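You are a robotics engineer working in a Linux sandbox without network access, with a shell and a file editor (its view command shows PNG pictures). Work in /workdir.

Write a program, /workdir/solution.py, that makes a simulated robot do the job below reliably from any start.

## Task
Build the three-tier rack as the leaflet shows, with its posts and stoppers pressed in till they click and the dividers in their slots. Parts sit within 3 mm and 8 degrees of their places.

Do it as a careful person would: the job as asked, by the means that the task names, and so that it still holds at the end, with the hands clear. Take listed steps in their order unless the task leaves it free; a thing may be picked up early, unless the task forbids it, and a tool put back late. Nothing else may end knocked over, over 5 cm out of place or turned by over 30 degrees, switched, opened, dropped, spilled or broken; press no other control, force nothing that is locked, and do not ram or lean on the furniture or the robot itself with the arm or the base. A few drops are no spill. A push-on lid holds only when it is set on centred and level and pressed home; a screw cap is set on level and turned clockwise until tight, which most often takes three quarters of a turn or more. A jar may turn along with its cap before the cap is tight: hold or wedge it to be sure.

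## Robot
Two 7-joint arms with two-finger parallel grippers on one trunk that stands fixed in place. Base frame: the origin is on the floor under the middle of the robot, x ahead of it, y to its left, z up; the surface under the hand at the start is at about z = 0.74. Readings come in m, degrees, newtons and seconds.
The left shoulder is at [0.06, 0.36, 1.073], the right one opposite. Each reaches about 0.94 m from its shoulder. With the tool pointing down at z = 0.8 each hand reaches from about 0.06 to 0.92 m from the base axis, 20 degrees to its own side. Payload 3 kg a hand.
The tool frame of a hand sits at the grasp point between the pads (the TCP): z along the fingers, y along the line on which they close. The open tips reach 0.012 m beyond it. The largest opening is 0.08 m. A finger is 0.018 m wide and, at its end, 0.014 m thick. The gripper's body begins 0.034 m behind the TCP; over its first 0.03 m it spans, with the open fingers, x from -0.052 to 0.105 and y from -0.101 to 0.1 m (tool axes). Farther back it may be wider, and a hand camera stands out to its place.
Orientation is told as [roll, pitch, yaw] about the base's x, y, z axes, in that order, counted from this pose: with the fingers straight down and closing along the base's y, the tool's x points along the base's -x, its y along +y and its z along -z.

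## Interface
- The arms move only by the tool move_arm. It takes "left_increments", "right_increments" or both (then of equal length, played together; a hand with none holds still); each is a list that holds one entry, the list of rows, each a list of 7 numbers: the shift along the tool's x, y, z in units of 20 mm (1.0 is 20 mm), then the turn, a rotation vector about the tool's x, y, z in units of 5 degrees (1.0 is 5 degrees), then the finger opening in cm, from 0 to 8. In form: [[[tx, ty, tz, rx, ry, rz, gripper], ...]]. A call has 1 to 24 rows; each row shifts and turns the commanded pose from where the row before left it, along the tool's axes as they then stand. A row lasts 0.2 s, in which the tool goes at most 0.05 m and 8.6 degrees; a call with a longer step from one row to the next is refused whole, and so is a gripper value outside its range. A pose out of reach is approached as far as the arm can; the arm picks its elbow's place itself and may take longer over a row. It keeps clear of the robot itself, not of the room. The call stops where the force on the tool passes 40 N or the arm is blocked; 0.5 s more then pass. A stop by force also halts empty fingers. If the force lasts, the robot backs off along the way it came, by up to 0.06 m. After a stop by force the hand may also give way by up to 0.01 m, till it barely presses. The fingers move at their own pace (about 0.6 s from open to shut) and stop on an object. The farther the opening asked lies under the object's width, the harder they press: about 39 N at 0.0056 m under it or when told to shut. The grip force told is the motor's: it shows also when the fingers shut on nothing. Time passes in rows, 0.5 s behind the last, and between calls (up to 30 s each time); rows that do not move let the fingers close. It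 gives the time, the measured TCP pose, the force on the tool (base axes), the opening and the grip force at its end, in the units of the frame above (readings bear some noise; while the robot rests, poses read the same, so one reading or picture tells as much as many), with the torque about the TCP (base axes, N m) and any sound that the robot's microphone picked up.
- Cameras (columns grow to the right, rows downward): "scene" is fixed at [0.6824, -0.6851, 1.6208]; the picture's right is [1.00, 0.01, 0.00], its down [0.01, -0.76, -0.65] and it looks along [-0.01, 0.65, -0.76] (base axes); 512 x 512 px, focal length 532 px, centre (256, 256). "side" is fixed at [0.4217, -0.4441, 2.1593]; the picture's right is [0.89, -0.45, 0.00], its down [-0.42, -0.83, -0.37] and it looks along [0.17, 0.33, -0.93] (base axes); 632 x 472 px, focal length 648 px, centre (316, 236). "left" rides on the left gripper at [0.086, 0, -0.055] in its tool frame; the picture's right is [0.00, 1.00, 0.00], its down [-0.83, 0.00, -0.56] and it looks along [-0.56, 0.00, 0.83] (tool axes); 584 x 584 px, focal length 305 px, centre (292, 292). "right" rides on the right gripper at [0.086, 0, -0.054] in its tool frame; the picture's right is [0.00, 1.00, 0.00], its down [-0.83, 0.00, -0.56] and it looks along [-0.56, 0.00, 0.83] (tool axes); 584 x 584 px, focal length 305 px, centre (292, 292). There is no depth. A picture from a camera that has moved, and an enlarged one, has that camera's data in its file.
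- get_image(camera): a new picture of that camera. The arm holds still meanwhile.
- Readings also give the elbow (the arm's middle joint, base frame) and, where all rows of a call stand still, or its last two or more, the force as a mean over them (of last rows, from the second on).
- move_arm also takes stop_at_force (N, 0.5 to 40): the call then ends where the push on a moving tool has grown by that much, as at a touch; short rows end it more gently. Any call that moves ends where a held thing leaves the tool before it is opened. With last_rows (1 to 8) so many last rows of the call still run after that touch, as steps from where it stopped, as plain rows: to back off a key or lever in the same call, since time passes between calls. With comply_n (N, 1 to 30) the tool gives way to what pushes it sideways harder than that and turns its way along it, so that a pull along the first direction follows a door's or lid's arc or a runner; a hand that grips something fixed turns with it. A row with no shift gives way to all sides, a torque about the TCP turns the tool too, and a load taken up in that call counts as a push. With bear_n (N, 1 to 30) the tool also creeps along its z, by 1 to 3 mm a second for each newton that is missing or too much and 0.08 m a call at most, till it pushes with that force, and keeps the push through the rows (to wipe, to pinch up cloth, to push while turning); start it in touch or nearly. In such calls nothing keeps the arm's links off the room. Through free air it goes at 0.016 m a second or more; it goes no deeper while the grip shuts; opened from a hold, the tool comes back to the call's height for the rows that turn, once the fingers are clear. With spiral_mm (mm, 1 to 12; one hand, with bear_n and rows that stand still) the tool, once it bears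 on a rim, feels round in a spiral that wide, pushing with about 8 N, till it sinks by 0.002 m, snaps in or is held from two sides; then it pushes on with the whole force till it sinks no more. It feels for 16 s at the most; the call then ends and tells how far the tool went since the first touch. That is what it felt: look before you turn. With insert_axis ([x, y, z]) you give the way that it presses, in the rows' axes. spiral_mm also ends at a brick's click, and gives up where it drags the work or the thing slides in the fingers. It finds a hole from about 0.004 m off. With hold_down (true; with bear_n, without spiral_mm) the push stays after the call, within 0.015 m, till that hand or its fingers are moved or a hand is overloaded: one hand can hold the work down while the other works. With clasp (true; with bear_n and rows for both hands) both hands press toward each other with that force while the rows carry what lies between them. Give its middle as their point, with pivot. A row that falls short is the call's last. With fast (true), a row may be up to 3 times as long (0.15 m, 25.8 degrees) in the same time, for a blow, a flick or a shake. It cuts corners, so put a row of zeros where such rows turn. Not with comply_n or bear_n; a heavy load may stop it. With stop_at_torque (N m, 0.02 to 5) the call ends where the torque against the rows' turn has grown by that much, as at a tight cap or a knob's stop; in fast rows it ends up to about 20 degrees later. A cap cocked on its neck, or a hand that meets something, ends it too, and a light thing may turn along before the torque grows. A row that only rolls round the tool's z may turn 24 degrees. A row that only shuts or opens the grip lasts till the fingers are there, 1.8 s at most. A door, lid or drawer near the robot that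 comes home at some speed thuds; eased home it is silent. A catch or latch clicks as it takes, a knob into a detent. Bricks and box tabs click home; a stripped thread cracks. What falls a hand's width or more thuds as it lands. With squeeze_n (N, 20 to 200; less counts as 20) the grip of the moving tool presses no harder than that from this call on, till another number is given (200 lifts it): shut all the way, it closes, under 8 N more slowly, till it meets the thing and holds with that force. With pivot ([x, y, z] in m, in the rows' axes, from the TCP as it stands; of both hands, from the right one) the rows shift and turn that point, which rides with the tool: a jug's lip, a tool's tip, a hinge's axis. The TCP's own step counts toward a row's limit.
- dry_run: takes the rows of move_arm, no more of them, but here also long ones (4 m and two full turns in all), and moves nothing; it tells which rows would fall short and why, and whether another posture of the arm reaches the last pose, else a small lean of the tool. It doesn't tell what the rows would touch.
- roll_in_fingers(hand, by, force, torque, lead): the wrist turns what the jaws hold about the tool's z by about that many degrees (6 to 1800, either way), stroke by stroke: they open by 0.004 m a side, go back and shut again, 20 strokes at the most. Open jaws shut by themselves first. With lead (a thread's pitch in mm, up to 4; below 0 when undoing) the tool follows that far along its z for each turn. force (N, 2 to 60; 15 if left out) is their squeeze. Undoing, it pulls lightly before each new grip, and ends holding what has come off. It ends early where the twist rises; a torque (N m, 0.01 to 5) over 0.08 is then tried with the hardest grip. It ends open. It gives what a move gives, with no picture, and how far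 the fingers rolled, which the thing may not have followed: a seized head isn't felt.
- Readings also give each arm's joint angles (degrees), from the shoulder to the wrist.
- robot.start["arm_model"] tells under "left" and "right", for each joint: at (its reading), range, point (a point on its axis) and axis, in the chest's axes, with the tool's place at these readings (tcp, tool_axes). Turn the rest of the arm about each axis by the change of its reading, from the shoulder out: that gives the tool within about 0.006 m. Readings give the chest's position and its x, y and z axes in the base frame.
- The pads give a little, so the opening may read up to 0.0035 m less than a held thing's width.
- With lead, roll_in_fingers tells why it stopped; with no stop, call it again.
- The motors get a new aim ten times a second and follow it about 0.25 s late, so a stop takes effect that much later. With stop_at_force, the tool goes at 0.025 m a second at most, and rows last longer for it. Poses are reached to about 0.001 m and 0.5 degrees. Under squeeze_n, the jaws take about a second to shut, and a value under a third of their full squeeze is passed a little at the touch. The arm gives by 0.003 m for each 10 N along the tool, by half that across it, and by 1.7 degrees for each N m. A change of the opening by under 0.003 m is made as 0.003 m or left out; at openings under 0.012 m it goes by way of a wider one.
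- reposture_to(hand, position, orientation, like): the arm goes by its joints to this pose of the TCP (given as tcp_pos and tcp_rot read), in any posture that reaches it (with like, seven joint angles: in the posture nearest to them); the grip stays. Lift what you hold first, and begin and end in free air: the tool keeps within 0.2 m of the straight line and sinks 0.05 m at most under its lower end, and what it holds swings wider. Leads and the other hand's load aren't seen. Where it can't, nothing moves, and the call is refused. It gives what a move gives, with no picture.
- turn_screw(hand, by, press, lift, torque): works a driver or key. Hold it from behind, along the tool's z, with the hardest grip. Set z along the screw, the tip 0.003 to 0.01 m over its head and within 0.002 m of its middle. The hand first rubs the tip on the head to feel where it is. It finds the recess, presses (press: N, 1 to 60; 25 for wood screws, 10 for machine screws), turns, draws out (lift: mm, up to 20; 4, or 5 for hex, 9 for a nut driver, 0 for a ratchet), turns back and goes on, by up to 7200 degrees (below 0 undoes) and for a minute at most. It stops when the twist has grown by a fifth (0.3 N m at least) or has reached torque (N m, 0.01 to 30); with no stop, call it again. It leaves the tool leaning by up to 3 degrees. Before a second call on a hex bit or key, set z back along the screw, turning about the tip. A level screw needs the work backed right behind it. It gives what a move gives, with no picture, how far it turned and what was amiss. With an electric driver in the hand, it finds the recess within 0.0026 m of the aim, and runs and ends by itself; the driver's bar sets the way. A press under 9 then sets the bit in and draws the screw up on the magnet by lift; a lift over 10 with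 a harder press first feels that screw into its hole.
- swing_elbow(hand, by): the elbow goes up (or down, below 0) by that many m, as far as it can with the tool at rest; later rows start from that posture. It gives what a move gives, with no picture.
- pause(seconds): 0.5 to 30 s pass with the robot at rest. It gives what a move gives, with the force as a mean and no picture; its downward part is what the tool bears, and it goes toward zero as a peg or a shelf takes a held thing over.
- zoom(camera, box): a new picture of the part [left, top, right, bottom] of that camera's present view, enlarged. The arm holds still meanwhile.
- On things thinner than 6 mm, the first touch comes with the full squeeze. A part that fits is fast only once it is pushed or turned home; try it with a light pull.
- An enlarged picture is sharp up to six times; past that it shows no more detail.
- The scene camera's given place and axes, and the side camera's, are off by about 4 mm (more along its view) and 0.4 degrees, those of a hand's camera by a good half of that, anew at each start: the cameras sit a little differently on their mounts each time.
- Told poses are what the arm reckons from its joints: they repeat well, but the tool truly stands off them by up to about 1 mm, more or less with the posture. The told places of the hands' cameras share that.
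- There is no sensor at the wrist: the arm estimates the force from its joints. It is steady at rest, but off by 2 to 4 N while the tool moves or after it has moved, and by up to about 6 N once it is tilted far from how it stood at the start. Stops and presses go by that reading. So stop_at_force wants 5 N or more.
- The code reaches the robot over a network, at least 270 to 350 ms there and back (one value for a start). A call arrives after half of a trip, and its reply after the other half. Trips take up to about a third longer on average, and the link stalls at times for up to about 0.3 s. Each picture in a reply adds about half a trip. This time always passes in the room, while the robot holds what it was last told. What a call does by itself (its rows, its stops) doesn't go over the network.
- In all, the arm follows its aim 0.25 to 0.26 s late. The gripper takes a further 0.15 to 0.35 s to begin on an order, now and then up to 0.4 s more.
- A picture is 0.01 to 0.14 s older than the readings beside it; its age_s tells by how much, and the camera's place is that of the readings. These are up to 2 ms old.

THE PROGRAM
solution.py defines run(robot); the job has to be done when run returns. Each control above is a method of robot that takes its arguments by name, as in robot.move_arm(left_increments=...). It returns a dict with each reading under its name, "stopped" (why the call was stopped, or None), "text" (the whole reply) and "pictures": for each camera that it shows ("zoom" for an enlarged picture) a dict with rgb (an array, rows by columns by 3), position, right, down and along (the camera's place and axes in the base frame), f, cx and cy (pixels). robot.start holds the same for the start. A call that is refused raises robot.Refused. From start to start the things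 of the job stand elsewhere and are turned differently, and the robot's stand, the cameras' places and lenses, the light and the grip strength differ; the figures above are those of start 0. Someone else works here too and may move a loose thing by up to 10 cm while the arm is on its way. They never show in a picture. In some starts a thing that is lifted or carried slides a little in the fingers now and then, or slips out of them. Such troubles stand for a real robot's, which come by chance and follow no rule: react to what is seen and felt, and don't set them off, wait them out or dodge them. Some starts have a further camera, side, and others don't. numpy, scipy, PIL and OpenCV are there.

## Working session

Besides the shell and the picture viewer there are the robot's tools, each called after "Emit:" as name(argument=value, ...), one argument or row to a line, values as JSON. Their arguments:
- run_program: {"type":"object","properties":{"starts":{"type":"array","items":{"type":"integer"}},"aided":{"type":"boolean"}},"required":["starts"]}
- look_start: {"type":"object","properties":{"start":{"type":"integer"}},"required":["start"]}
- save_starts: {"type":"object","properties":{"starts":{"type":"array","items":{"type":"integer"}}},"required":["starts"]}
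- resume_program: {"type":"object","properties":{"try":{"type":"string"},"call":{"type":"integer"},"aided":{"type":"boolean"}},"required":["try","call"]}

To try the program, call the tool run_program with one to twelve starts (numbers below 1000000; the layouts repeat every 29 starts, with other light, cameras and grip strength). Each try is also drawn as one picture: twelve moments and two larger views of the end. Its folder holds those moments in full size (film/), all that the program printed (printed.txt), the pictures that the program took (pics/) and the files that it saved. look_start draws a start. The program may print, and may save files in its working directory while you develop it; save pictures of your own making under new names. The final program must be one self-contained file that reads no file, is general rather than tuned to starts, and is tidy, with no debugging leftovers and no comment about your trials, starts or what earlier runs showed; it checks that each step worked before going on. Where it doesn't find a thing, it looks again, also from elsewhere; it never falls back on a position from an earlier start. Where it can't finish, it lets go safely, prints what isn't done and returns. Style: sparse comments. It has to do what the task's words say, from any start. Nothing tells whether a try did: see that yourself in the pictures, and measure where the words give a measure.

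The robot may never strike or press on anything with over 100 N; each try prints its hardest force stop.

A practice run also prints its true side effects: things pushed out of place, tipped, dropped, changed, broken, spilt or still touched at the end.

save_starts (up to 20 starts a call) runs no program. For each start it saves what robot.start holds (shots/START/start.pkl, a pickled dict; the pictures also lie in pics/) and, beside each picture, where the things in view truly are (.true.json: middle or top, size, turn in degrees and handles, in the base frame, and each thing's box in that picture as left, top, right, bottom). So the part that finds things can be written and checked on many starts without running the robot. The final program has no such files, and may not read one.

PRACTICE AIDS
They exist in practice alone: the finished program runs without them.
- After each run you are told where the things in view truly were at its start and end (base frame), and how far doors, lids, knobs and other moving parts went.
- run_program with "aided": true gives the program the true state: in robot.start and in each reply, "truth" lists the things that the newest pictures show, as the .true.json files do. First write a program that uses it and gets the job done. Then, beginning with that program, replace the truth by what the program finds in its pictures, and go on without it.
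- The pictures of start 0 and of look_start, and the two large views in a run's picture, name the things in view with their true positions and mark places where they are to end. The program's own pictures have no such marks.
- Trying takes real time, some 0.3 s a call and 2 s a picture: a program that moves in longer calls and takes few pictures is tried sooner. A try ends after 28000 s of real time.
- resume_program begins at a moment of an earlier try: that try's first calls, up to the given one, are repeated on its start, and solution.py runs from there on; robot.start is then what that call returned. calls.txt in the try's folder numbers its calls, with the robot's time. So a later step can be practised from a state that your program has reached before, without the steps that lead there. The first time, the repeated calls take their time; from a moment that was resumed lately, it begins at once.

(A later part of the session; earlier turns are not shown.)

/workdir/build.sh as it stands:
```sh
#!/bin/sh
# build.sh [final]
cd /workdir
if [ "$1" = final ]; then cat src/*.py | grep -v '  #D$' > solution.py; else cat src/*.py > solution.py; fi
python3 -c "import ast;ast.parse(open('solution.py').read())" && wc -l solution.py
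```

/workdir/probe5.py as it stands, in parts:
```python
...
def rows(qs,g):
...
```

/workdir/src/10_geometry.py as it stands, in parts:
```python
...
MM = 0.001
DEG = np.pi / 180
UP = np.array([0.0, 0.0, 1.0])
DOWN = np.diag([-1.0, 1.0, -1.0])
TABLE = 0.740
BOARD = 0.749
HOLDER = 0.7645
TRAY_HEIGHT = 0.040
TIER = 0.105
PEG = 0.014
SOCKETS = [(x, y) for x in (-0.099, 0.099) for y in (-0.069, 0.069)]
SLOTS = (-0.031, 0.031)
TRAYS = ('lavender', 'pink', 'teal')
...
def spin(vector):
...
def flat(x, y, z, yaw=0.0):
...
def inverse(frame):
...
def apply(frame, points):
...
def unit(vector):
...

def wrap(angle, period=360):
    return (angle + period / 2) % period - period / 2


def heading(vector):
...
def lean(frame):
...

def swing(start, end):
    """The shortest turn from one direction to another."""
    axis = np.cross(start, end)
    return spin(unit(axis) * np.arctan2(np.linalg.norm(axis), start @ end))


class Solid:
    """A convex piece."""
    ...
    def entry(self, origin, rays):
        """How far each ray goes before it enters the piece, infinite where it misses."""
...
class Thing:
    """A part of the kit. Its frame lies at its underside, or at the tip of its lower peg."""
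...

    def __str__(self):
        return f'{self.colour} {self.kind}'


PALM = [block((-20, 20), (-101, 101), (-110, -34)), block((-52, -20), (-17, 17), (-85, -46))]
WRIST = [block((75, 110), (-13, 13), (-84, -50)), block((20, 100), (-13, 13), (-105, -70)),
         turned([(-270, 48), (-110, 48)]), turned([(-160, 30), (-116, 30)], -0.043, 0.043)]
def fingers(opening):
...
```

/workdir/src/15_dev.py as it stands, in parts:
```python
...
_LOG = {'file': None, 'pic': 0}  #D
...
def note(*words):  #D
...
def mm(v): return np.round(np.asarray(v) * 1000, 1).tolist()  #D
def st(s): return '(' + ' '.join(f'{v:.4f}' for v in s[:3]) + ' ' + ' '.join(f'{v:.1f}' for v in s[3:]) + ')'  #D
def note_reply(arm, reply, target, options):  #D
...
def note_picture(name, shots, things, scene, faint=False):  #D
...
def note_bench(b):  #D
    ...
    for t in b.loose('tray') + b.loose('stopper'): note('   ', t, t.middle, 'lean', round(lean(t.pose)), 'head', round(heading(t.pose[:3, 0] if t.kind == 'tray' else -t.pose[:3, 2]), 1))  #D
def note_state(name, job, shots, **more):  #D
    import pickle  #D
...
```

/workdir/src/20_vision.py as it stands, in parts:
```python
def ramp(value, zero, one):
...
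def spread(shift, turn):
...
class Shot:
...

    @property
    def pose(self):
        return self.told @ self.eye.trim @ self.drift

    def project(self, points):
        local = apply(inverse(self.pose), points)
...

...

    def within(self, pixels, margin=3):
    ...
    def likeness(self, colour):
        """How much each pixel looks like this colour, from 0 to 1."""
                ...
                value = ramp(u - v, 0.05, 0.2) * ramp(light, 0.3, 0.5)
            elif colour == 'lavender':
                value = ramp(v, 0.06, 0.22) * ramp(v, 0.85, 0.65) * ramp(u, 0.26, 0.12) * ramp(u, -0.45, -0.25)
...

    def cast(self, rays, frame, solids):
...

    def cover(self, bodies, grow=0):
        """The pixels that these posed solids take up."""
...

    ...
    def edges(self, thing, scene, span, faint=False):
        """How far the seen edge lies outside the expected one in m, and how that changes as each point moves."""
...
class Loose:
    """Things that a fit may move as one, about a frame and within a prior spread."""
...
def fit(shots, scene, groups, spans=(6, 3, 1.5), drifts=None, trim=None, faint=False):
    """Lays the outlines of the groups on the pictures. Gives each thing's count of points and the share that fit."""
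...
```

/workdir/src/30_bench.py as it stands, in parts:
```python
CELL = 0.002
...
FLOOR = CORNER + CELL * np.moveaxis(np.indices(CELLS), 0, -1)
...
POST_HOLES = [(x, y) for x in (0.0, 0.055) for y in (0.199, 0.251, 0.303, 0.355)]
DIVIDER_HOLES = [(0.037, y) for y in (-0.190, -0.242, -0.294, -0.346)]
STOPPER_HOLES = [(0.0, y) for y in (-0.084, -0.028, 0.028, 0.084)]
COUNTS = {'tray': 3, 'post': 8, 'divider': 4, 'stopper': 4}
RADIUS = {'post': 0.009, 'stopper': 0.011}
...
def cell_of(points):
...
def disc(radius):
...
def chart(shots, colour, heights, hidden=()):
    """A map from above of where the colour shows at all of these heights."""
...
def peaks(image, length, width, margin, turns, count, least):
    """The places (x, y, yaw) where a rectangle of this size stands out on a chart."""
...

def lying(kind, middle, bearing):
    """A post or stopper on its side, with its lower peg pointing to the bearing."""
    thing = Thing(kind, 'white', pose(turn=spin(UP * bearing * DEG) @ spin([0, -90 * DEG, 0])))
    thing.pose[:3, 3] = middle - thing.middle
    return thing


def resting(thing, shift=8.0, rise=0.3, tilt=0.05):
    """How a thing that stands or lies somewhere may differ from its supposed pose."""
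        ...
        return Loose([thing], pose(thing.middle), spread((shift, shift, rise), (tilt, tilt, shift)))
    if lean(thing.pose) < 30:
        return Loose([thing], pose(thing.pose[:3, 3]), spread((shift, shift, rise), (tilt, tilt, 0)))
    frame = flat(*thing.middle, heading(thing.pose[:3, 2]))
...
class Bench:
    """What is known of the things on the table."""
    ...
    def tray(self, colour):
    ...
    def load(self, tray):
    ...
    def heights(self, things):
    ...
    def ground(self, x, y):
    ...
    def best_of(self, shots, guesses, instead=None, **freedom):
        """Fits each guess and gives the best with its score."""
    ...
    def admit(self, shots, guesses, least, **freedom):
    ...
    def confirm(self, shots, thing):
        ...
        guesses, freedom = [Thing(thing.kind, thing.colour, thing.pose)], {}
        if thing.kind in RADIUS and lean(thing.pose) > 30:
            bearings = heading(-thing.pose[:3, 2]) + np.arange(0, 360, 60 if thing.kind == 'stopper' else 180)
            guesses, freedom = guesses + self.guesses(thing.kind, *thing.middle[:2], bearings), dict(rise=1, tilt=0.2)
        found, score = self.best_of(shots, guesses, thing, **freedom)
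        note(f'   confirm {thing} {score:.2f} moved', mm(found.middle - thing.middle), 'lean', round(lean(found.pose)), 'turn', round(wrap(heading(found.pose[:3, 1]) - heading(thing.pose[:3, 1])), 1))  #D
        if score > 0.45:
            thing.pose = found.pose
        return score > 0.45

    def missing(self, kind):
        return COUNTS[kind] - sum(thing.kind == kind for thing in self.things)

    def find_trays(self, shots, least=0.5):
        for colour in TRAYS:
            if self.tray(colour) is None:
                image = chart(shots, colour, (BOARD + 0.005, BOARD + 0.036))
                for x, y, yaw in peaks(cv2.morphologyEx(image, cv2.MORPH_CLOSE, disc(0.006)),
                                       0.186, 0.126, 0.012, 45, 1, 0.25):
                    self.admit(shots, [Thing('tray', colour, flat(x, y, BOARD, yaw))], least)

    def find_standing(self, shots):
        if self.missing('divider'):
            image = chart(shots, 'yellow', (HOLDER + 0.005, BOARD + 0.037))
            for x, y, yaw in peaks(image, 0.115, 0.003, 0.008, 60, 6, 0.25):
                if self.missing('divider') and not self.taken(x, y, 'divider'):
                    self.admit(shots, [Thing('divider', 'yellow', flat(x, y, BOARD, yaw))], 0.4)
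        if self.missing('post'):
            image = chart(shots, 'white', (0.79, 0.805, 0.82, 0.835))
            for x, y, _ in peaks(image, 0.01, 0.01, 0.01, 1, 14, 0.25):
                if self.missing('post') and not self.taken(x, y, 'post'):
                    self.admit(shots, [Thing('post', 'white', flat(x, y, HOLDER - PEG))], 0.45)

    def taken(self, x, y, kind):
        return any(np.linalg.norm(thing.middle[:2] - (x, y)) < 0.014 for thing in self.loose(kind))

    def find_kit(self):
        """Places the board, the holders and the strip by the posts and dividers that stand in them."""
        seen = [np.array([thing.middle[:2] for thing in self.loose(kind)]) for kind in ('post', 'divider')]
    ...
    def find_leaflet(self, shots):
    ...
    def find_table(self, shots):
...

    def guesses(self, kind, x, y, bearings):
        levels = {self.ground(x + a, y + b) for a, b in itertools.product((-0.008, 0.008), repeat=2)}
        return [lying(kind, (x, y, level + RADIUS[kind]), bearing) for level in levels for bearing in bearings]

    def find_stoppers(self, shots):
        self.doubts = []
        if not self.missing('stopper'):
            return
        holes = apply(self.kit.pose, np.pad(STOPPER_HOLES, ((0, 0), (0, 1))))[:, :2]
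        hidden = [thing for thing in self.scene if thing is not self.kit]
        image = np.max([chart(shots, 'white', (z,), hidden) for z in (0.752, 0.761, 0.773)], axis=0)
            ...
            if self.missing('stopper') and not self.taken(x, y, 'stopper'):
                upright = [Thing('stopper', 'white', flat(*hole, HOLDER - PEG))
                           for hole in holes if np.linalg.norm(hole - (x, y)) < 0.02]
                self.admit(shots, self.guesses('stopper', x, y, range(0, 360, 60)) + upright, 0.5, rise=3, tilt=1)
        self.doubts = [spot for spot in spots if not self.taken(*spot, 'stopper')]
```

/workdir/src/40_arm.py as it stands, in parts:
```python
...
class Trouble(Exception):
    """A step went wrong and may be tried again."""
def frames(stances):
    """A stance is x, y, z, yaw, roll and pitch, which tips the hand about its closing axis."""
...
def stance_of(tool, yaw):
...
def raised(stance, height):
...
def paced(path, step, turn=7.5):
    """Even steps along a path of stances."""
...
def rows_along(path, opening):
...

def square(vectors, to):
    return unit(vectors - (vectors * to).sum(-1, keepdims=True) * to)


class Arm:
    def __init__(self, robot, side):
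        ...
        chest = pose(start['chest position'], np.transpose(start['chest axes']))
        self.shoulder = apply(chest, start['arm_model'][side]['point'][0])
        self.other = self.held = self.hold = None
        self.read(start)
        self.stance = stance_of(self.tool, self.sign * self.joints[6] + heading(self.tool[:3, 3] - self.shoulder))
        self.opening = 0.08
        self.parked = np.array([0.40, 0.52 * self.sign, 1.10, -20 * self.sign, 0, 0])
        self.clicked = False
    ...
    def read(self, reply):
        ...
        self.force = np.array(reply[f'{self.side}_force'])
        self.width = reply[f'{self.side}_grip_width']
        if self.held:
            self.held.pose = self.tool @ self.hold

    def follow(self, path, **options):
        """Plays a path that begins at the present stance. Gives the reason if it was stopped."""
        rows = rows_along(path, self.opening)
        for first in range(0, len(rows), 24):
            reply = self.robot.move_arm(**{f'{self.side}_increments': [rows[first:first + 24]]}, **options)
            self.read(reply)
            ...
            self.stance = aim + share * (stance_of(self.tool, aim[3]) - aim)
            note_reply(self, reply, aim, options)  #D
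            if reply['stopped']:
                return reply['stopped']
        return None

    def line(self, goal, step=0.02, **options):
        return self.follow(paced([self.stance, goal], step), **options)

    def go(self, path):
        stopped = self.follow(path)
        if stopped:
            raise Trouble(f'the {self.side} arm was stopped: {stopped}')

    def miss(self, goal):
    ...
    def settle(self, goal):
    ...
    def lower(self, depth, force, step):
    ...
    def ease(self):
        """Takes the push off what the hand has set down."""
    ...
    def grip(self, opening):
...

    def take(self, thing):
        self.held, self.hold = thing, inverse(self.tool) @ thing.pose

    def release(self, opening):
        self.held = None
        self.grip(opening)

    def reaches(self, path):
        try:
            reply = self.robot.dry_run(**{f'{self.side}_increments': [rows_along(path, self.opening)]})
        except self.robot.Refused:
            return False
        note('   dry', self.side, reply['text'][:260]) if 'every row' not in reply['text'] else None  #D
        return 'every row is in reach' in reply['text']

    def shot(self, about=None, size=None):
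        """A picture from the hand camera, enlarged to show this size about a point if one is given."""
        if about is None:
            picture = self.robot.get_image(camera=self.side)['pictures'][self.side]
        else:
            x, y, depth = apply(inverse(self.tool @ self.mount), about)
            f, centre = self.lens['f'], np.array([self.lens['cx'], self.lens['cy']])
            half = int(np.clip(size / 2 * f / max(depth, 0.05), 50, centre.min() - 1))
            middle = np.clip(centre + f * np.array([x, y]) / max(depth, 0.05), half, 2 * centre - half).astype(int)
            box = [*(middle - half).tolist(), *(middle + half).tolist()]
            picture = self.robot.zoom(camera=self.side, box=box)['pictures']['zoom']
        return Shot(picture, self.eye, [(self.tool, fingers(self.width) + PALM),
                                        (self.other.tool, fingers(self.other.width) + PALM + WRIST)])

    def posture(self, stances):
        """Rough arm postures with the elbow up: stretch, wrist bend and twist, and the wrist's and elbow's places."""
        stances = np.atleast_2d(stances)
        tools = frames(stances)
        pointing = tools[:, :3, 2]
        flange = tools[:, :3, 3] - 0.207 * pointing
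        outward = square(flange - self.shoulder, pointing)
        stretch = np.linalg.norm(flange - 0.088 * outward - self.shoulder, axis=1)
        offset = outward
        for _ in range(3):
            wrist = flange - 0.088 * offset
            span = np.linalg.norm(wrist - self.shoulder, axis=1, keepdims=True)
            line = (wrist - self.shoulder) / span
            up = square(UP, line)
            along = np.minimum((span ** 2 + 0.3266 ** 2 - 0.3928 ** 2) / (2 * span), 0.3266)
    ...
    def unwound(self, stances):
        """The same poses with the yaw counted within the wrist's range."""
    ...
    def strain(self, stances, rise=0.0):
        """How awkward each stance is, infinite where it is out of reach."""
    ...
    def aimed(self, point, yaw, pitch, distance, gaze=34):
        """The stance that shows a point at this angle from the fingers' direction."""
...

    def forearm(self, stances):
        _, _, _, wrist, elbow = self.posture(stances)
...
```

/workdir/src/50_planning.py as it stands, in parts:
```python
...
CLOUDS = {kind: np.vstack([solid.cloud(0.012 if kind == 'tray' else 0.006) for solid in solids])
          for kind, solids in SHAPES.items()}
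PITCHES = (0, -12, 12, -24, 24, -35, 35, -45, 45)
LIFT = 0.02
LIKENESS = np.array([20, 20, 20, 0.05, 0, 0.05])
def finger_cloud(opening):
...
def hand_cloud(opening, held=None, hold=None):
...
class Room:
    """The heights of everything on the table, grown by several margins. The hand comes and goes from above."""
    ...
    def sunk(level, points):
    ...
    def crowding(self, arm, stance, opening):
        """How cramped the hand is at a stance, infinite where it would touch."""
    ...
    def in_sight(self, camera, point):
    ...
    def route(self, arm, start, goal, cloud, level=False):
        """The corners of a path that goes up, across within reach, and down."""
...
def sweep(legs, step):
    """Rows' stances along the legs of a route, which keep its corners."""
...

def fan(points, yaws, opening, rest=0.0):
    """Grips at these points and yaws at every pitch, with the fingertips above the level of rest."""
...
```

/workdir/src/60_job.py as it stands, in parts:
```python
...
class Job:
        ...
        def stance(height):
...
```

```bash
cd /workdir; cp -r src /tmp/src_011; python3 - <<'E'
import re
def sub(f,a,b,n=1):
    s=open(f).read(); assert s.count(a)>=1,(f,a); assert n!=1 or s.count(a)==1,(f,a,s.count(a)); open(f,'w').write(s.replace(a,b))
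# ---------------- geometry
f='src/10_geometry.py'
sub(f,'''    def __str__(self):''','''    @property
    def upright(self):
        return lean(self.pose) < 40

    def __str__(self):''')
# ---------------- arm
f='src/40_arm.py'
sub(f,'''        self.shoulder = apply(chest, start['arm_model'][side]['point'][0])
        self.other = self.held = self.hold = None
''','''        self.model = {key: np.array(value) for key, value in start['arm_model'][side].items()}
        self.shoulder = apply(chest, self.model['point'][0])
        self.other = self.held = self.hold = self.dropped = None
''')
sub(f,"np.array([0.40, 0.52 * self.sign, 1.10, -20 * self.sign, 0, 0])","np.array([0.48, 0.58 * self.sign, 1.12, 0, 0, 0])")
sub(f,'''        rows = rows_along(path, self.opening)
        for first''','''        rows = rows_along(path, self.opening)
        spoil(self, rows, options)  #D
        for first''')
sub(f,'''            note_reply(self, reply, aim, options)  #D
            if reply['stopped']:
                return reply['stopped']
        return None
''','''            note_reply(self, reply, aim, options)  #D
            self.check_grip('left the tool' in (reply['stopped'] or ''))
            self.other.check_grip()
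            if reply['stopped']:
                return reply['stopped']
        return None

    def check_grip(self, gone=False):
        if self.held and not self.clicked and (gone or self.width < 1.2 * MM):
            self.dropped, self.held = self.held, None
            raise Trouble(f'the {self.dropped} slipped out')
''')
sub(f,'''        self.held, self.hold = thing, inverse(self.tool) @ thing.pose
''','''        self.held, self.hold, self.clicked = thing, inverse(self.tool) @ thing.pose, False
''')
sub(f,'''    def release(self, opening):
        self.held = None
        self.grip(opening)

    def reaches(self, path):
        try:
            reply = self.robot.dry_run(**{f'{self.side}_increments': [rows_along(path, self.opening)]})
        except self.robot.Refused:
            return False
        note('   dry', self.side, reply['text'][:260]) if 'every row' not in reply['text'] else None  #D
        return 'every row is in reach' in reply['text']
''','''    def release(self, opening):
        self.held = None
        self.grip(opening)

    def linkage(self, joints):
        """The tool's pose in the chest's axes at these joint angles, and how it moves with each of them."""
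        frame, axes = np.eye(4), []
        for angle, point, axis in zip(joints - self.model['at'], self.model['point'], self.model['axis']):
            axes.append((apply(frame, point), frame[:3, :3] @ axis))
            turn = spin(unit(axis) * angle * DEG)
            frame = frame @ pose(point - turn @ point, turn)
        tool = frame @ pose(self.model['tcp'], self.model['tool_axes'].T)
        return tool, np.array([[*np.cross(axis, tool[:3, 3] - point), *(0.15 * axis)] for point, axis in axes]).T

    def raise_elbow(self, slack):
        """Brings the elbow back on top, where the plans expect it. The tool may stray by the slack meanwhile."""
        if abs(self.joints[2]) < 14:
            return
        kept, joints, postures = self.linkage(self.joints)[0], self.joints.copy(), []

        def error(angles):
            tool = self.linkage(angles)[0]
            turn = Rotation.from_matrix(kept[:3, :3] @ tool[:3, :3].T).as_rotvec()
            return np.concatenate([kept[:3, 3] - tool[:3, 3], 0.15 * turn])

        for twist in np.linspace(joints[2], 0, int(abs(joints[2]) / 4) + 1)[1:]:
            joints[2] = twist
            for _ in range(4):
                rates = self.linkage(joints)[1] * (np.arange(7) != 2)
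                step = np.linalg.solve(rates.T @ rates + 1e-5 * np.eye(7), rates.T @ error(joints)) / DEG
                joints += np.clip(step, -10, 10)
            low, high = self.model['range'].T
            if np.linalg.norm(error(joints)) < 2 * MM and (joints > low + 6).all() and (joints < high - 6).all():
                postures.append(joints.copy())
        orientation = Rotation.from_matrix(frames(self.stance)[0, :3, :3] @ DOWN).as_euler('xyz', degrees=True)
        while postures and abs(self.joints[2] - postures[-1][2]) > 8:
            near = [k for k, like in enumerate(postures) if np.linalg.norm(error((self.joints + like) / 2)) < slack]
            if not near:
                return
            try:
                reply = self.robot.reposture_to(hand=self.side, position=self.stance[:3].tolist(),
                                                orientation=orientation.tolist(), like=postures[near[-1]].tolist())
            except self.robot.Refused as why:
                note('      refused', str(why)[:150])  #D
                return
            self.read(reply)
            note_reply(self, reply, self.stance, 'elbow')  #D
            self.check_grip()
            postures = postures[near[-1] + 1:]
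''')
sub(f,'''    def forearm(self, stances):''','''    def hides(self, points, cameras):
        """Which of these cameras the hand's body keeps from seeing all of the points."""
        back, hidden = inverse(self.tool), np.zeros(len(cameras), bool)
        for point, solid in itertools.product(apply(back, points), PALM + WRIST):
            hidden |= np.isfinite(solid.entry(point, unit(apply(back, cameras) - point)))
        return hidden

    def forearm(self, stances):''')
# ---------------- vision
f='src/20_vision.py'
sub(f,'''    def cover(self, bodies, grow=0):''','''    def free_range(self, scene, colour):
        """How far the view is open at every third pixel, which is not at all toward known things of this colour."""
        pixels = np.moveaxis(np.indices(self.size[::-1] // 3 + 1)[::-1], 0, -1) * 3 + 1.5
        rays = self.rays(pixels.reshape(-1, 2))
        reach, blind = np.full(len(rays), np.inf), np.zeros(len(rays), bool)
        for thing in scene:
            hit = self.cast(rays, thing.pose, thing.solids)
            blind, reach = np.where(hit < reach, thing.colour == colour, blind), np.minimum(reach, hit)
        for frame, solids in self.hands:
            blind |= np.isfinite(self.cast(rays, frame, solids))
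        blind = ndimage.binary_dilation(blind.reshape(pixels.shape[:2]))
        return np.where(blind, 0, reach.reshape(blind.shape))

    def cover(self, bodies, grow=0):''')
# ---------------- bench
f='src/30_bench.py'
sub(f,'''def lying(kind, middle, bearing):
    """A post or stopper on its side, with its lower peg pointing to the bearing."""
    thing = Thing(kind, 'white', pose(turn=spin(UP * bearing * DEG) @ spin([0, -90 * DEG, 0])))
    thing.pose[:3, 3] = middle - thing.middle
    return thing
''','''def centred(kind, colour, middle, turn):
    thing = Thing(kind, colour, pose(turn=turn))
    thing.pose[:3, 3] = middle - thing.middle
    return thing


def lying(kind, middle, bearing, tipped=90):
    """A post or stopper on its side, with its lower peg pointing to the bearing."""
    return centred(kind, 'white', middle, spin(UP * bearing * DEG) @ spin([0, -tipped * DEG, 0]))


def readings(kind, colour, clump):
    """The ways in which a part could lie to make up a clump of points."""
    middle = (clump.min(0) + clump.max(0) + 2 * clump.mean(0)) / 4
    long, _, thin = np.linalg.svd(clump - middle, full_matrices=False)[2]
    if kind == 'stopper':
        return [lying(kind, middle, bearing) for bearing in range(0, 360, 45)] + [lying(kind, middle, 0, 0)]
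    if kind == 'post':
        return [lying(kind, middle, heading(-axis), np.arccos(axis[2]) / DEG) for axis in (long, -long, UP)]
    level, thin = square(long, UP), thin * np.sign(thin[2])
    if kind == 'tray':
        axes = [(level, np.cross(UP, level)), (long, np.cross(thin, long))]
    else:
        axes = [(level, np.cross(UP, level)), (level, UP), (long, thin), (long, square(UP, long))]
    turns = [np.column_stack([x, y, np.cross(x, y)]) for x, y in axes]
    return [centred(kind, colour, middle, turn * (1, 1, 1) if turn[2, 2] > -0.01 else turn * (-1, 1, -1)) for turn in turns]
''')
sub(f,"    if lean(thing.pose) < 30:\n","    if thing.upright:\n")
sub(f,"if thing.kind in RADIUS and lean(thing.pose) > 30:","if thing.kind in RADIUS and not thing.upright:")
sub(f,'''            guesses, freedom = guesses + self.guesses(thing.kind, *thing.middle[:2], bearings), dict(rise=1, tilt=0.2)
''','''            guesses += [lying(thing.kind, thing.middle, bearing) for bearing in bearings]
            freedom = dict(rise=1, tilt=0.2)
''')
sub(f,'''        if score > 0.45:
            thing.pose = found.pose
        return score > 0.45
''','''        if score > 0.45:
            self.move(thing, found.pose)
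        return score > 0.45

    def stack(self, thing):
        """A thing with all that it carries."""
        return [thing] + [upper for part in self.load(thing) for upper in self.stack(part)]

    def move(self, thing, frame):
        motion = frame @ inverse(thing.pose)
        for part in self.stack(thing):
            moved = motion @ part.pose
            part.pose = pose(moved[:3, 3], Rotation.from_matrix(moved[:3, :3]).as_matrix())
''')
sub(f,'''    def guesses(self, kind, x, y, bearings):
        levels = {self.ground(x + a, y + b) for a, b in itertools.product((-0.008, 0.008), repeat=2)}
        return [lying(kind, (x, y, level + RADIUS[kind]), bearing) for level in levels for bearing in bearings]

''','')
sub(f,'''                upright = [Thing('stopper', 'white', flat(*hole, HOLDER - PEG))
                           for hole in holes if np.linalg.norm(hole - (x, y)) < 0.02]
                self.admit(shots, self.guesses('stopper', x, y, range(0, 360, 60)) + upright, 0.5, rise=3, tilt=1)
''','''                levels = {self.ground(x + a, y + b) for a, b in itertools.product((-0.008, 0.008), repeat=2)}
                guesses = [lying('stopper', (x, y, level + RADIUS['stopper']), bearing)
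                           for level in levels for bearing in range(0, 360, 60)]
                guesses += [Thing('stopper', 'white', flat(*hole, HOLDER - PEG))
                            for hole in holes if np.linalg.norm(hole - (x, y)) < 0.02]
                self.admit(shots, guesses, 0.5, rise=3, tilt=1)
''')
s=open(f).read()
s+='''
    def clumps(self, shots, colour):
        """Clumps of points close above the known surfaces that show this colour from all sides, the largest first."""
        top, floor = self.heights(self.things), FLOOR[::2, ::2]
        ceiling = cv2.dilate(top, np.ones((81, 81), np.uint8))[::2, ::2, None] + 0.05
        levels = np.arange(TABLE + CELL, ceiling.max(), 2 * CELL)
        local = (floor - self.kit.pose[:2, 3]) @ self.kit.pose[:2, :2]
        near = (np.abs(local[..., 0] - 0.13) < 0.27) & (np.abs(local[..., 1]) < 0.62)
        grid = near[..., None] & (levels > top[::2, ::2, None]) & (levels < ceiling)
        cells = np.argwhere(grid)
        points = np.column_stack([floor[cells[:, 0], cells[:, 1]], levels[cells[:, 2]]])
        votes = np.zeros((len(points), 5))
        for shot in shots:
            pixels, depth = shot.project(points)
            seen = np.flatnonzero(shot.within(pixels) & (depth > 0.05))
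            column, row = pixels[seen].astype(int).T
            sight = points[seen] - shot.pose[:3, 3]
            counts = np.linalg.norm(sight, axis=1) < shot.free_range(self.scene, colour)[row // 3, column // 3]
            alike = cv2.dilate(shot.likeness(colour), np.ones((3, 3), np.uint8))[row, column] > 0.4
            votes[seen] += counts[:, None] * np.column_stack([~alike, alike, alike[:, None] * unit(sight)])
            keep = votes[:, 0] <= len(shots) / 4
            cells, points, votes = cells[keep], points[keep], votes[keep]
        keep = (votes[:, 1] > 3.5 * votes[:, 0]) & (np.linalg.norm(votes[:, 2:], axis=1) < 0.98 * votes[:, 1])
        grid[:] = False
        grid[tuple(cells[keep].T)] = True
        labels = ndimage.label(ndimage.binary_dilation(grid))[0][tuple(cells[keep].T)]
        sizes = np.bincount(labels, minlength=1)
        return [points[keep][labels == k] for k in np.argsort(-sizes) if sizes[k] > 12]

    def find_strays(self, shots):
        """Looks for the missing parts in any place and attitude."""
        self.doubts = []
        wanted = [('tray', colour) for colour in TRAYS if self.tray(colour) is None]
        wanted += [(kind, colour) for kind, colour in (('divider', 'yellow'), ('post', 'white'), ('stopper', 'white'))
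                   if self.missing(kind)]
        for kind, colour in wanted:
            results = []
            for clump in self.clumps(shots, colour)[:1 if kind == 'tray' else 5]:
                thing, _ = self.best_of(shots, readings(kind, colour, clump), rise=6, tilt=5)
                results.append(self.best_of(shots, [thing], rise=6, tilt=5))
                note('   stray', kind, len(clump), clump.mean(0), mm(np.ptp(clump, axis=0)), f'{results[-1][1]:.2f}', thing.middle, 'lean', round(lean(thing.pose)))  #D
            for thing, score in sorted(results, key=lambda result: -result[1]):
                if score < 0.5:
                    self.doubts.append(thing.middle[:2])
                elif self.missing(kind) and not self.taken(*thing.middle[:2], kind):
                    self.things.append(thing)
'''
open(f,'w').write(s)
sub(f,"turn * (1, 1, 1) if turn[2, 2] > -0.01 else turn * (-1, 1, -1)) for turn in turns]","turn if turn[2, 2] > -0.01 else turn * (-1, 1, -1)) for turn in turns]")
# move square to geometry
s=open('src/40_arm.py').read()
sq='''def square(vectors, to):
    return unit(vectors - (vectors * to).sum(-1, keepdims=True) * to)


'''
assert sq in s; open('src/40_arm.py','w').write(s.replace(sq,''))
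sub('src/10_geometry.py','def wrap(',sq+'def wrap(')
sub('src/10_geometry.py','''def swing(start, end):
    """The shortest turn from one direction to another."""
    axis = np.cross(start, end)
    return spin(unit(axis) * np.arctan2(np.linalg.norm(axis), start @ end))


''','')
E
grep -n 'swing(' src/*; grep -n "guesses(" src/*; sed -n 1,40p t_find.py
```

```text
from dev import *
import time,sys
G=src('10_','20_','30_'); globals().update(G)
np.set_printoptions(precision=3,suppress=True,linewidth=170)
ims=[]; out={}
for s in (23,4,13,17,19,21,22,28):
    eyes,shots=survey_shots(G,s); b=Bench(); t0=time.time()
    b.find_trays(shots,.15)
    fit(shots,b.scene,[resting(t) for t in b.things],(8,4,2),{sh:spread(.5,.04) for sh in shots},spread(2.5,.25))
    t1=time.time(); b.find_standing(shots); b.find_kit()
    fit(shots,b.scene,[resting(t) for t in b.things],(4,2),{sh:spread(.5,.04) for sh in shots},spread(2.5,.25))
    t2=time.time(); b.find_leaflet(shots); b.find_table(shots); b.find_stoppers(shots)
    st=b.loose('stopper'); q=fit(shots,b.scene,[resting(t,1,1,.1) for t in st],(2,))
    th=true_things(G,s)
    e=max(min(np.linalg.norm(t.middle-u.middle) for u in b.things if u.kind==t.kind) for t in th)
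    print(s,f'{t1-t0:.1f} {t2-t1:.1f} {time.time()-t2:.1f}s',[len(b.loose(k)) for k in('tray','post','divider','stopper')],f'max err {e*1000:.1f}',b.leaflet.pose[:2,3],len(b.doubts),round(heading(b.kit.pose[:3,0]),1))
    print('    ',*[f"{t.middle} {heading(-t.pose[:3,2]):.0f} t{lean(t.pose):.0f} q{q[t][1]:.2f} |" for t in st],[(t['centre'],t['yaw'],t['tilt']) for t in truth(s) if 'stopper' in t['name']])
    H=b.heights(b.things)+.003*b.bare; ims.append(cv2.applyColorMap((np.sqrt(np.clip((H-.74)/.2,0,1))*255).astype(np.uint8)[::-1,::-1],cv2.COLORMAP_TURBO)[...,::-1])
    out[s]=([(t.kind,t.colour,t.pose) for t in b.things],b.kit.pose,b.leaflet.pose,b.bare)
pickle.dump(out,open('/tmp/benches.pkl','wb'))
save('/tmp/m.png',[cv2.resize(i,None,fx=.55,fy=.55) for i in ims],4)
```

```bash
cd /workdir; python3 - <<'E'
def sub(f,a,b,n=1):
    s=open(f).read(); assert s.count(a)>=1,(f,a); assert n!=1 or s.count(a)==1,(f,a,s.count(a)); open(f,'w').write(s.replace(a,b))
f='src/30_bench.py'
sub(f,"""    def find_stoppers(self, shots):
        self.doubts = []
""","""    def find_stoppers(self, shots):
""")
sub(f,"        self.doubts = [spot for spot in spots if not self.taken(*spot, 'stopper')]","        self.doubts += [spot for spot in spots if not self.taken(*spot, 'stopper')][:3]")
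sub(f,'''attitude."""
        self.doubts = []
''','''attitude."""
''')
sub(f,'''    def find_trays(self, shots, least=0.5):
        for colour in TRAYS:
            if self.tray(colour) is None:
                image = chart(shots, colour, (BOARD + 0.005, BOARD + 0.036))
                for x, y, yaw in peaks(cv2.morphologyEx(image, cv2.MORPH_CLOSE, disc(0.006)),
                                       0.186, 0.126, 0.012, 45, 1, 0.25):
                    self.admit(shots, [Thing('tray', colour, flat(x, y, BOARD, yaw))], least)
''','''    def find_trays(self, shots, least=0.5):
        for colour in TRAYS:
            if self.tray(colour) is None:
                for guess in level_trays(shots, colour, BOARD):
                    self.admit(shots, [guess], least)

    def find_rack(self, shots, tier):
        """Follows the rack, by its top tier, to where it stands now."""
        base, former = self.tray(TRAYS[0]), tier.pose
        for guess in level_trays(shots, tier.colour, former[2, 3]):
            yaw = heading(former[:3, 0])
            frame = flat(*guess.pose[:3, 3], yaw + wrap(heading(guess.pose[:3, 0]) - yaw, 180))
            self.move(base, frame @ inverse(former) @ base.pose)
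            group = Loose(self.stack(base), frame, spread((8, 8, 0), (0, 0, 8)))
            if fit(shots, self.scene, [group], (9, 5, 3, 2))[tier][1] < 0.45:
                self.move(base, former @ inverse(tier.pose) @ base.pose)
        note('   rack moved', twist(inverse(former) @ tier.pose))  #D

    def free_holes(self, kind):
        """The poses in which a part of this kind could stand in its holder."""
        level = 0.0 if kind == 'divider' else HOLDER - PEG - BOARD
        holes = {'post': POST_HOLES, 'divider': DIVIDER_HOLES, 'stopper': STOPPER_HOLES}.get(kind, [])
        return [frame for frame in (self.kit.pose @ flat(x, y, level) for x, y in holes)
                if not self.taken(*frame[:2, 3], kind)]
''')
sub(f,'''def centred(''','''def level_trays(shots, colour, height):
    image = cv2.morphologyEx(chart(shots, colour, (height + 0.005, height + 0.036)), cv2.MORPH_CLOSE, disc(0.006))
    return [Thing('tray', colour, flat(x, y, height, yaw)) for x, y, yaw in peaks(image, 0.186, 0.126, 0.012, 45, 1, 0.25)]


def centred(''')
sub(f,'''        holes = apply(self.kit.pose, np.pad(STOPPER_HOLES, ((0, 0), (0, 1))))[:, :2]
''','')
sub(f,'''                guesses += [Thing('stopper', 'white', flat(*hole, HOLDER - PEG))
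                            for hole in holes if np.linalg.norm(hole - (x, y)) < 0.02]
''','''                guesses += [Thing('stopper', 'white', hole) for hole in self.free_holes('stopper')
                            if np.linalg.norm(hole[:2, 3] - (x, y)) < 0.02]
''')
f='src/50_planning.py'
s=open(f).read()
i=s.index('def fan(')
s=s[:i]+'''def backed(stance, distance):
    """A stance drawn back along the fingers."""
    return stance - np.pad(distance * frames(stance)[0, :3, 2], (0, 3))


def pinches(frame, points, opening, pitches=PITCHES):
    """Grips that close along a frame's y at these points of it (mm, with a cost), either way round."""
    for (*point, cost), turn, pitch in itertools.product(points, (0, 180), pitches):
        yield stance_of(frame @ frames([*np.multiply(point, MM), turn, 0, pitch])[0], 0.0), opening, cost


def fan(thing, points, yaws, opening):
    """Grips on a round part at these points and yaws at every pitch, with the fingertips above its underside."""
    for ((x, y, z), cost), yaw, pitch in itertools.product(points, yaws, PITCHES):
        tips = 0.012 * np.cos(pitch * DEG) + 0.009 * abs(np.sin(pitch * DEG))
        rise = 0 if thing.upright else max(tips + 1.6 * MM - RADIUS[thing.kind], 0)
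        yield np.array([x, y, z + rise, yaw, 0, pitch]), opening, cost


def grips(thing):
    """Ways to take hold of a thing that leave it as it lies: the stance, the opening and a cost."""
    if thing.kind == 'tray':
        for turn, wall, cost in ((0, 61.5, 0), (180, 61.5, 0), (90, 91.5, 0.4), (270, 91.5, 0.4)):
            yield from pinches(thing.pose @ flat(0, 0, 0, turn), [(0, wall, 30, cost)], 0.022)
    elif thing.kind == 'divider':
        yield from pinches(thing.pose, [(x, 0, 32, abs(x) / 40) for x in range(-30, 31, 15)], 0.02)
    else:
        heights = {('post', True): ((69, 0), (74, 0.3)), ('post', False): ((62, 0), (50, 0.3), (72, 0.4), (40, 1)),
                   ('stopper', True): ((28, 0), (31, 0.5)),
                   ('stopper', False): ((24, 0), (27, 0.15), (29, 0.4), (31, 0.8))}[thing.kind, thing.upright]
        bearing = heading(thing.pose[:3, 2])
        yield from fan(thing, [(apply(thing.pose, UP * height * MM), cost) for height, cost in heights],
                       range(0, 360, 15) if thing.upright else (bearing, bearing + 180), 2 * RADIUS[thing.kind] + 0.014)


def seizes(thing):
    """Grips on a part that only have to get it off its place. A stopper may turn between the pads."""
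    if thing.upright or thing.kind == 'tray':
        yield from grips(thing)
    elif thing.kind == 'divider':
        face = thing.pose @ pose(0.02 * UP, spin([-np.sign(thing.pose[2, 1]) * 90 * DEG, 0, 0]))
        points = [(side * x, 0, 7, abs(x - 35) / 20) for side in (-1, 1) for x in (25, 35, 45)]
        for opening, cost in ((0.054, 0), (0.046, 1)):
            for stance, _, extra in pinches(face, points, opening, (0, -12, 12)):
                yield stance, opening, cost + extra + abs(stance[5]) / 12
    else:
        middle, bearing = thing.middle, heading(thing.pose[:3, 2])
        offsets = (-0.005, 0, 0.005) if thing.kind == 'stopper' else np.arange(-0.04, 0.041, 0.01)
        for turn in range(0, 360, 15 if thing.kind == 'stopper' else 180):
            frame = flat(*middle, bearing + turn)
            slope = (frame[:3, 0] @ thing.pose[:3, 2]) * thing.pose[2, 2]
            across = apply(inverse(frame) @ thing.pose, CLOUDS[thing.kind])[:, 1]
            awkward = 1.5 * abs(np.sin(2 * turn * DEG)) + 0.5 * abs(np.sin(turn * DEG))
            points = [(apply(frame, (x, (across.min() + across.max()) / 2, slope * x)),
                       awkward + 0.6 * abs(x) / offsets[-1]) for x in offsets]
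            yield from fan(thing, points, [bearing + turn], np.ptp(across) + 0.011)


def squared(thing, yaw):
    """The pose that a lying round part takes when the pads turn it square to them."""
    bearing = heading(-thing.pose[:3, 2])
    return lying(thing.kind, thing.middle, bearing + wrap(yaw - bearing, 180), lean(thing.pose)).pose


def alike(kind, goal, cost=0.0):
    """Goals that look the same as this one."""
    return [(goal @ flat(0, 0, 0, turn), cost) for turn in (range(0, 360, 15) if kind in RADIUS else (0, 180))]


def setting(arm, hold, opening, goals, room, yaw, limit=np.inf):
    """The cost, stance and goal of the best way to set down what is held like this."""
    targets, costs = (np.array(values) for values in zip(*goals))
    stances = arm.unwound(stance_of(targets @ inverse(hold), 0.0))
    costs = costs + arm.strain(stances, 0.06) + np.abs(stances[:, 3] - yaw) / 300
    best = limit, None, None
    for k in np.argsort(costs):
        if costs[k] >= best[0]:
            break
        cost = costs[k] + room.crowding(arm, stances[k], opening)
        if cost < best[0]:
            best = cost, stances[k], targets[k]
    return best


@dataclass
class Plan:
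    cost: float
    arm: Arm
    thing: Thing
    ways: object
    pick: np.ndarray
    opening: float
    goals: list


def planned(arm, thing, ways, goals, before, after, near=None, limit=np.inf):
    """The best of these ways for an arm to take a thing in one room, and to set it at one of the goals in another."""
    picks, openings, costs = (np.array(values) for values in zip(*ways(thing)))
    picks = arm.unwound(picks)
    costs = costs + arm.strain(picks, 0.1 if thing.kind == 'post' else 0.05)
    if near is not None:
        costs = costs + np.minimum(np.abs(picks - near) @ LIKENESS, 1.5)
    for failed in thing.failed:
        costs = costs + 3 * ramp(np.abs(picks - failed) @ LIKENESS, 2, 0)
    if thing.kind == 'post' and thing.upright:
        costs = costs + 3 * np.clip(0.5 - arm.sign * thing.middle[1], 0, 1)
    best, least = None, min(cost for _, cost in goals) if goals else 0
    for k in np.argsort(costs):
        if costs[k] + least >= limit:
            break
        lift = max(before.sunk(before.tight, apply(frames(picks[k])[0], finger_cloud(openings[k]))) + MM, 0)
        if lift > 5 * MM:
            continue
        pick = raised(picks[k], lift)
        cost = costs[k] + 200 * lift + before.crowding(arm, pick, openings[k])
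        if goals and cost + least < limit:
            turns = thing.kind in RADIUS and not thing.upright and abs(wrap(pick[3] - heading(thing.pose[:3, 2]), 180)) < 50
            hold = inverse(frames(pick)[0]) @ (squared(thing, pick[3]) if turns else thing.pose)
            rest, place, _ = setting(arm, hold, openings[k], goals, after, pick[3], limit - cost)
            cost = np.inf if place is None else cost + rest
        if cost < limit:
            best, limit = Plan(cost, arm, thing, ways, pick, openings[k], goals), cost
    return best


def handover(giver, goals, room):
    """How a divider held by its edges can pass to the other hand: both stances, and its pose in that hand."""
    taker, body = giver.other, PALM + WRIST + fingers(0.056)
    reach = np.vstack([hand_cloud(0.02) - UP * back for back in (0, 0.02, 0.05)])
    holds = []
    for hold in (giver.hold, giver.hold @ pose(0.04 * UP, DOWN)):
        for stance, opening, cost in grips(Thing('divider', 'yellow', np.eye(4))):
            grip = frames(stance)[0]
            points = apply(hold @ grip, reach)
            gap = min((points @ solid.planes[:, :3].T + solid.planes[:, 3]).max(1).min() for solid in body)
            if gap > 5 * MM:
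                cost += setting(taker, inverse(grip), opening, goals, room, 0.0)[0] + 2 * ramp(gap, 0.015, 0.005)
                holds.append((hold @ grip, inverse(grip), cost))
    best, limit = None, np.inf
    for x, z, yaw, roll in itertools.product((0.5, 0.58), (1.0, 1.15) * bool(holds), range(0, 360, 30), (-45, 45)):
        mine = giver.unwound(np.array([x, 0, z, yaw, roll, 0.0]))
        tools = frames(mine)[0] @ np.array([entry[0] for entry in holds])
        stances = taker.unwound(stance_of(tools, 0.0))
        costs = giver.strain(mine) + taker.strain(stances) + [entry[2] for entry in holds] + 2 * z
        costs[tools[:, 2, 2] > -0.4] = np.inf
        k = np.argmin(costs)
        if costs[k] < limit:
            hands = [apply(tool, hand_cloud(0.06)) for tool in (frames(mine)[0], tools[k])]
            apart = np.linalg.norm(giver.forearm(mine)[0][:, None] - taker.forearm(stances[k])[0], axis=2).min()
            if (apart > 0.22 and giver.sign * (hands[0][:, 1].mean() - hands[1][:, 1].mean()) > 0.05
                    and room.sunk(room.wide, np.vstack(hands)) < -2 * LIFT):
                best, limit = (mine, stances[k], holds[k][1]), costs[k]
    note('   handover', len(holds), round(float(limit), 2), best and (st(best[0]), st(best[1]), twist(best[2])))  #D
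    return best
'''
open(f,'w').write(s)
E
cat > src/60_job.py <<'E'


PEGS = [flat(x, y, TRAY_HEIGHT - PEG) for x, y in SOCKETS]
SEATS = {'divider': [flat(x, 0, 0.004, 90) for x in SLOTS], 'post': PEGS, 'stopper': PEGS, 'tray': [flat(0, 0, TIER)]}
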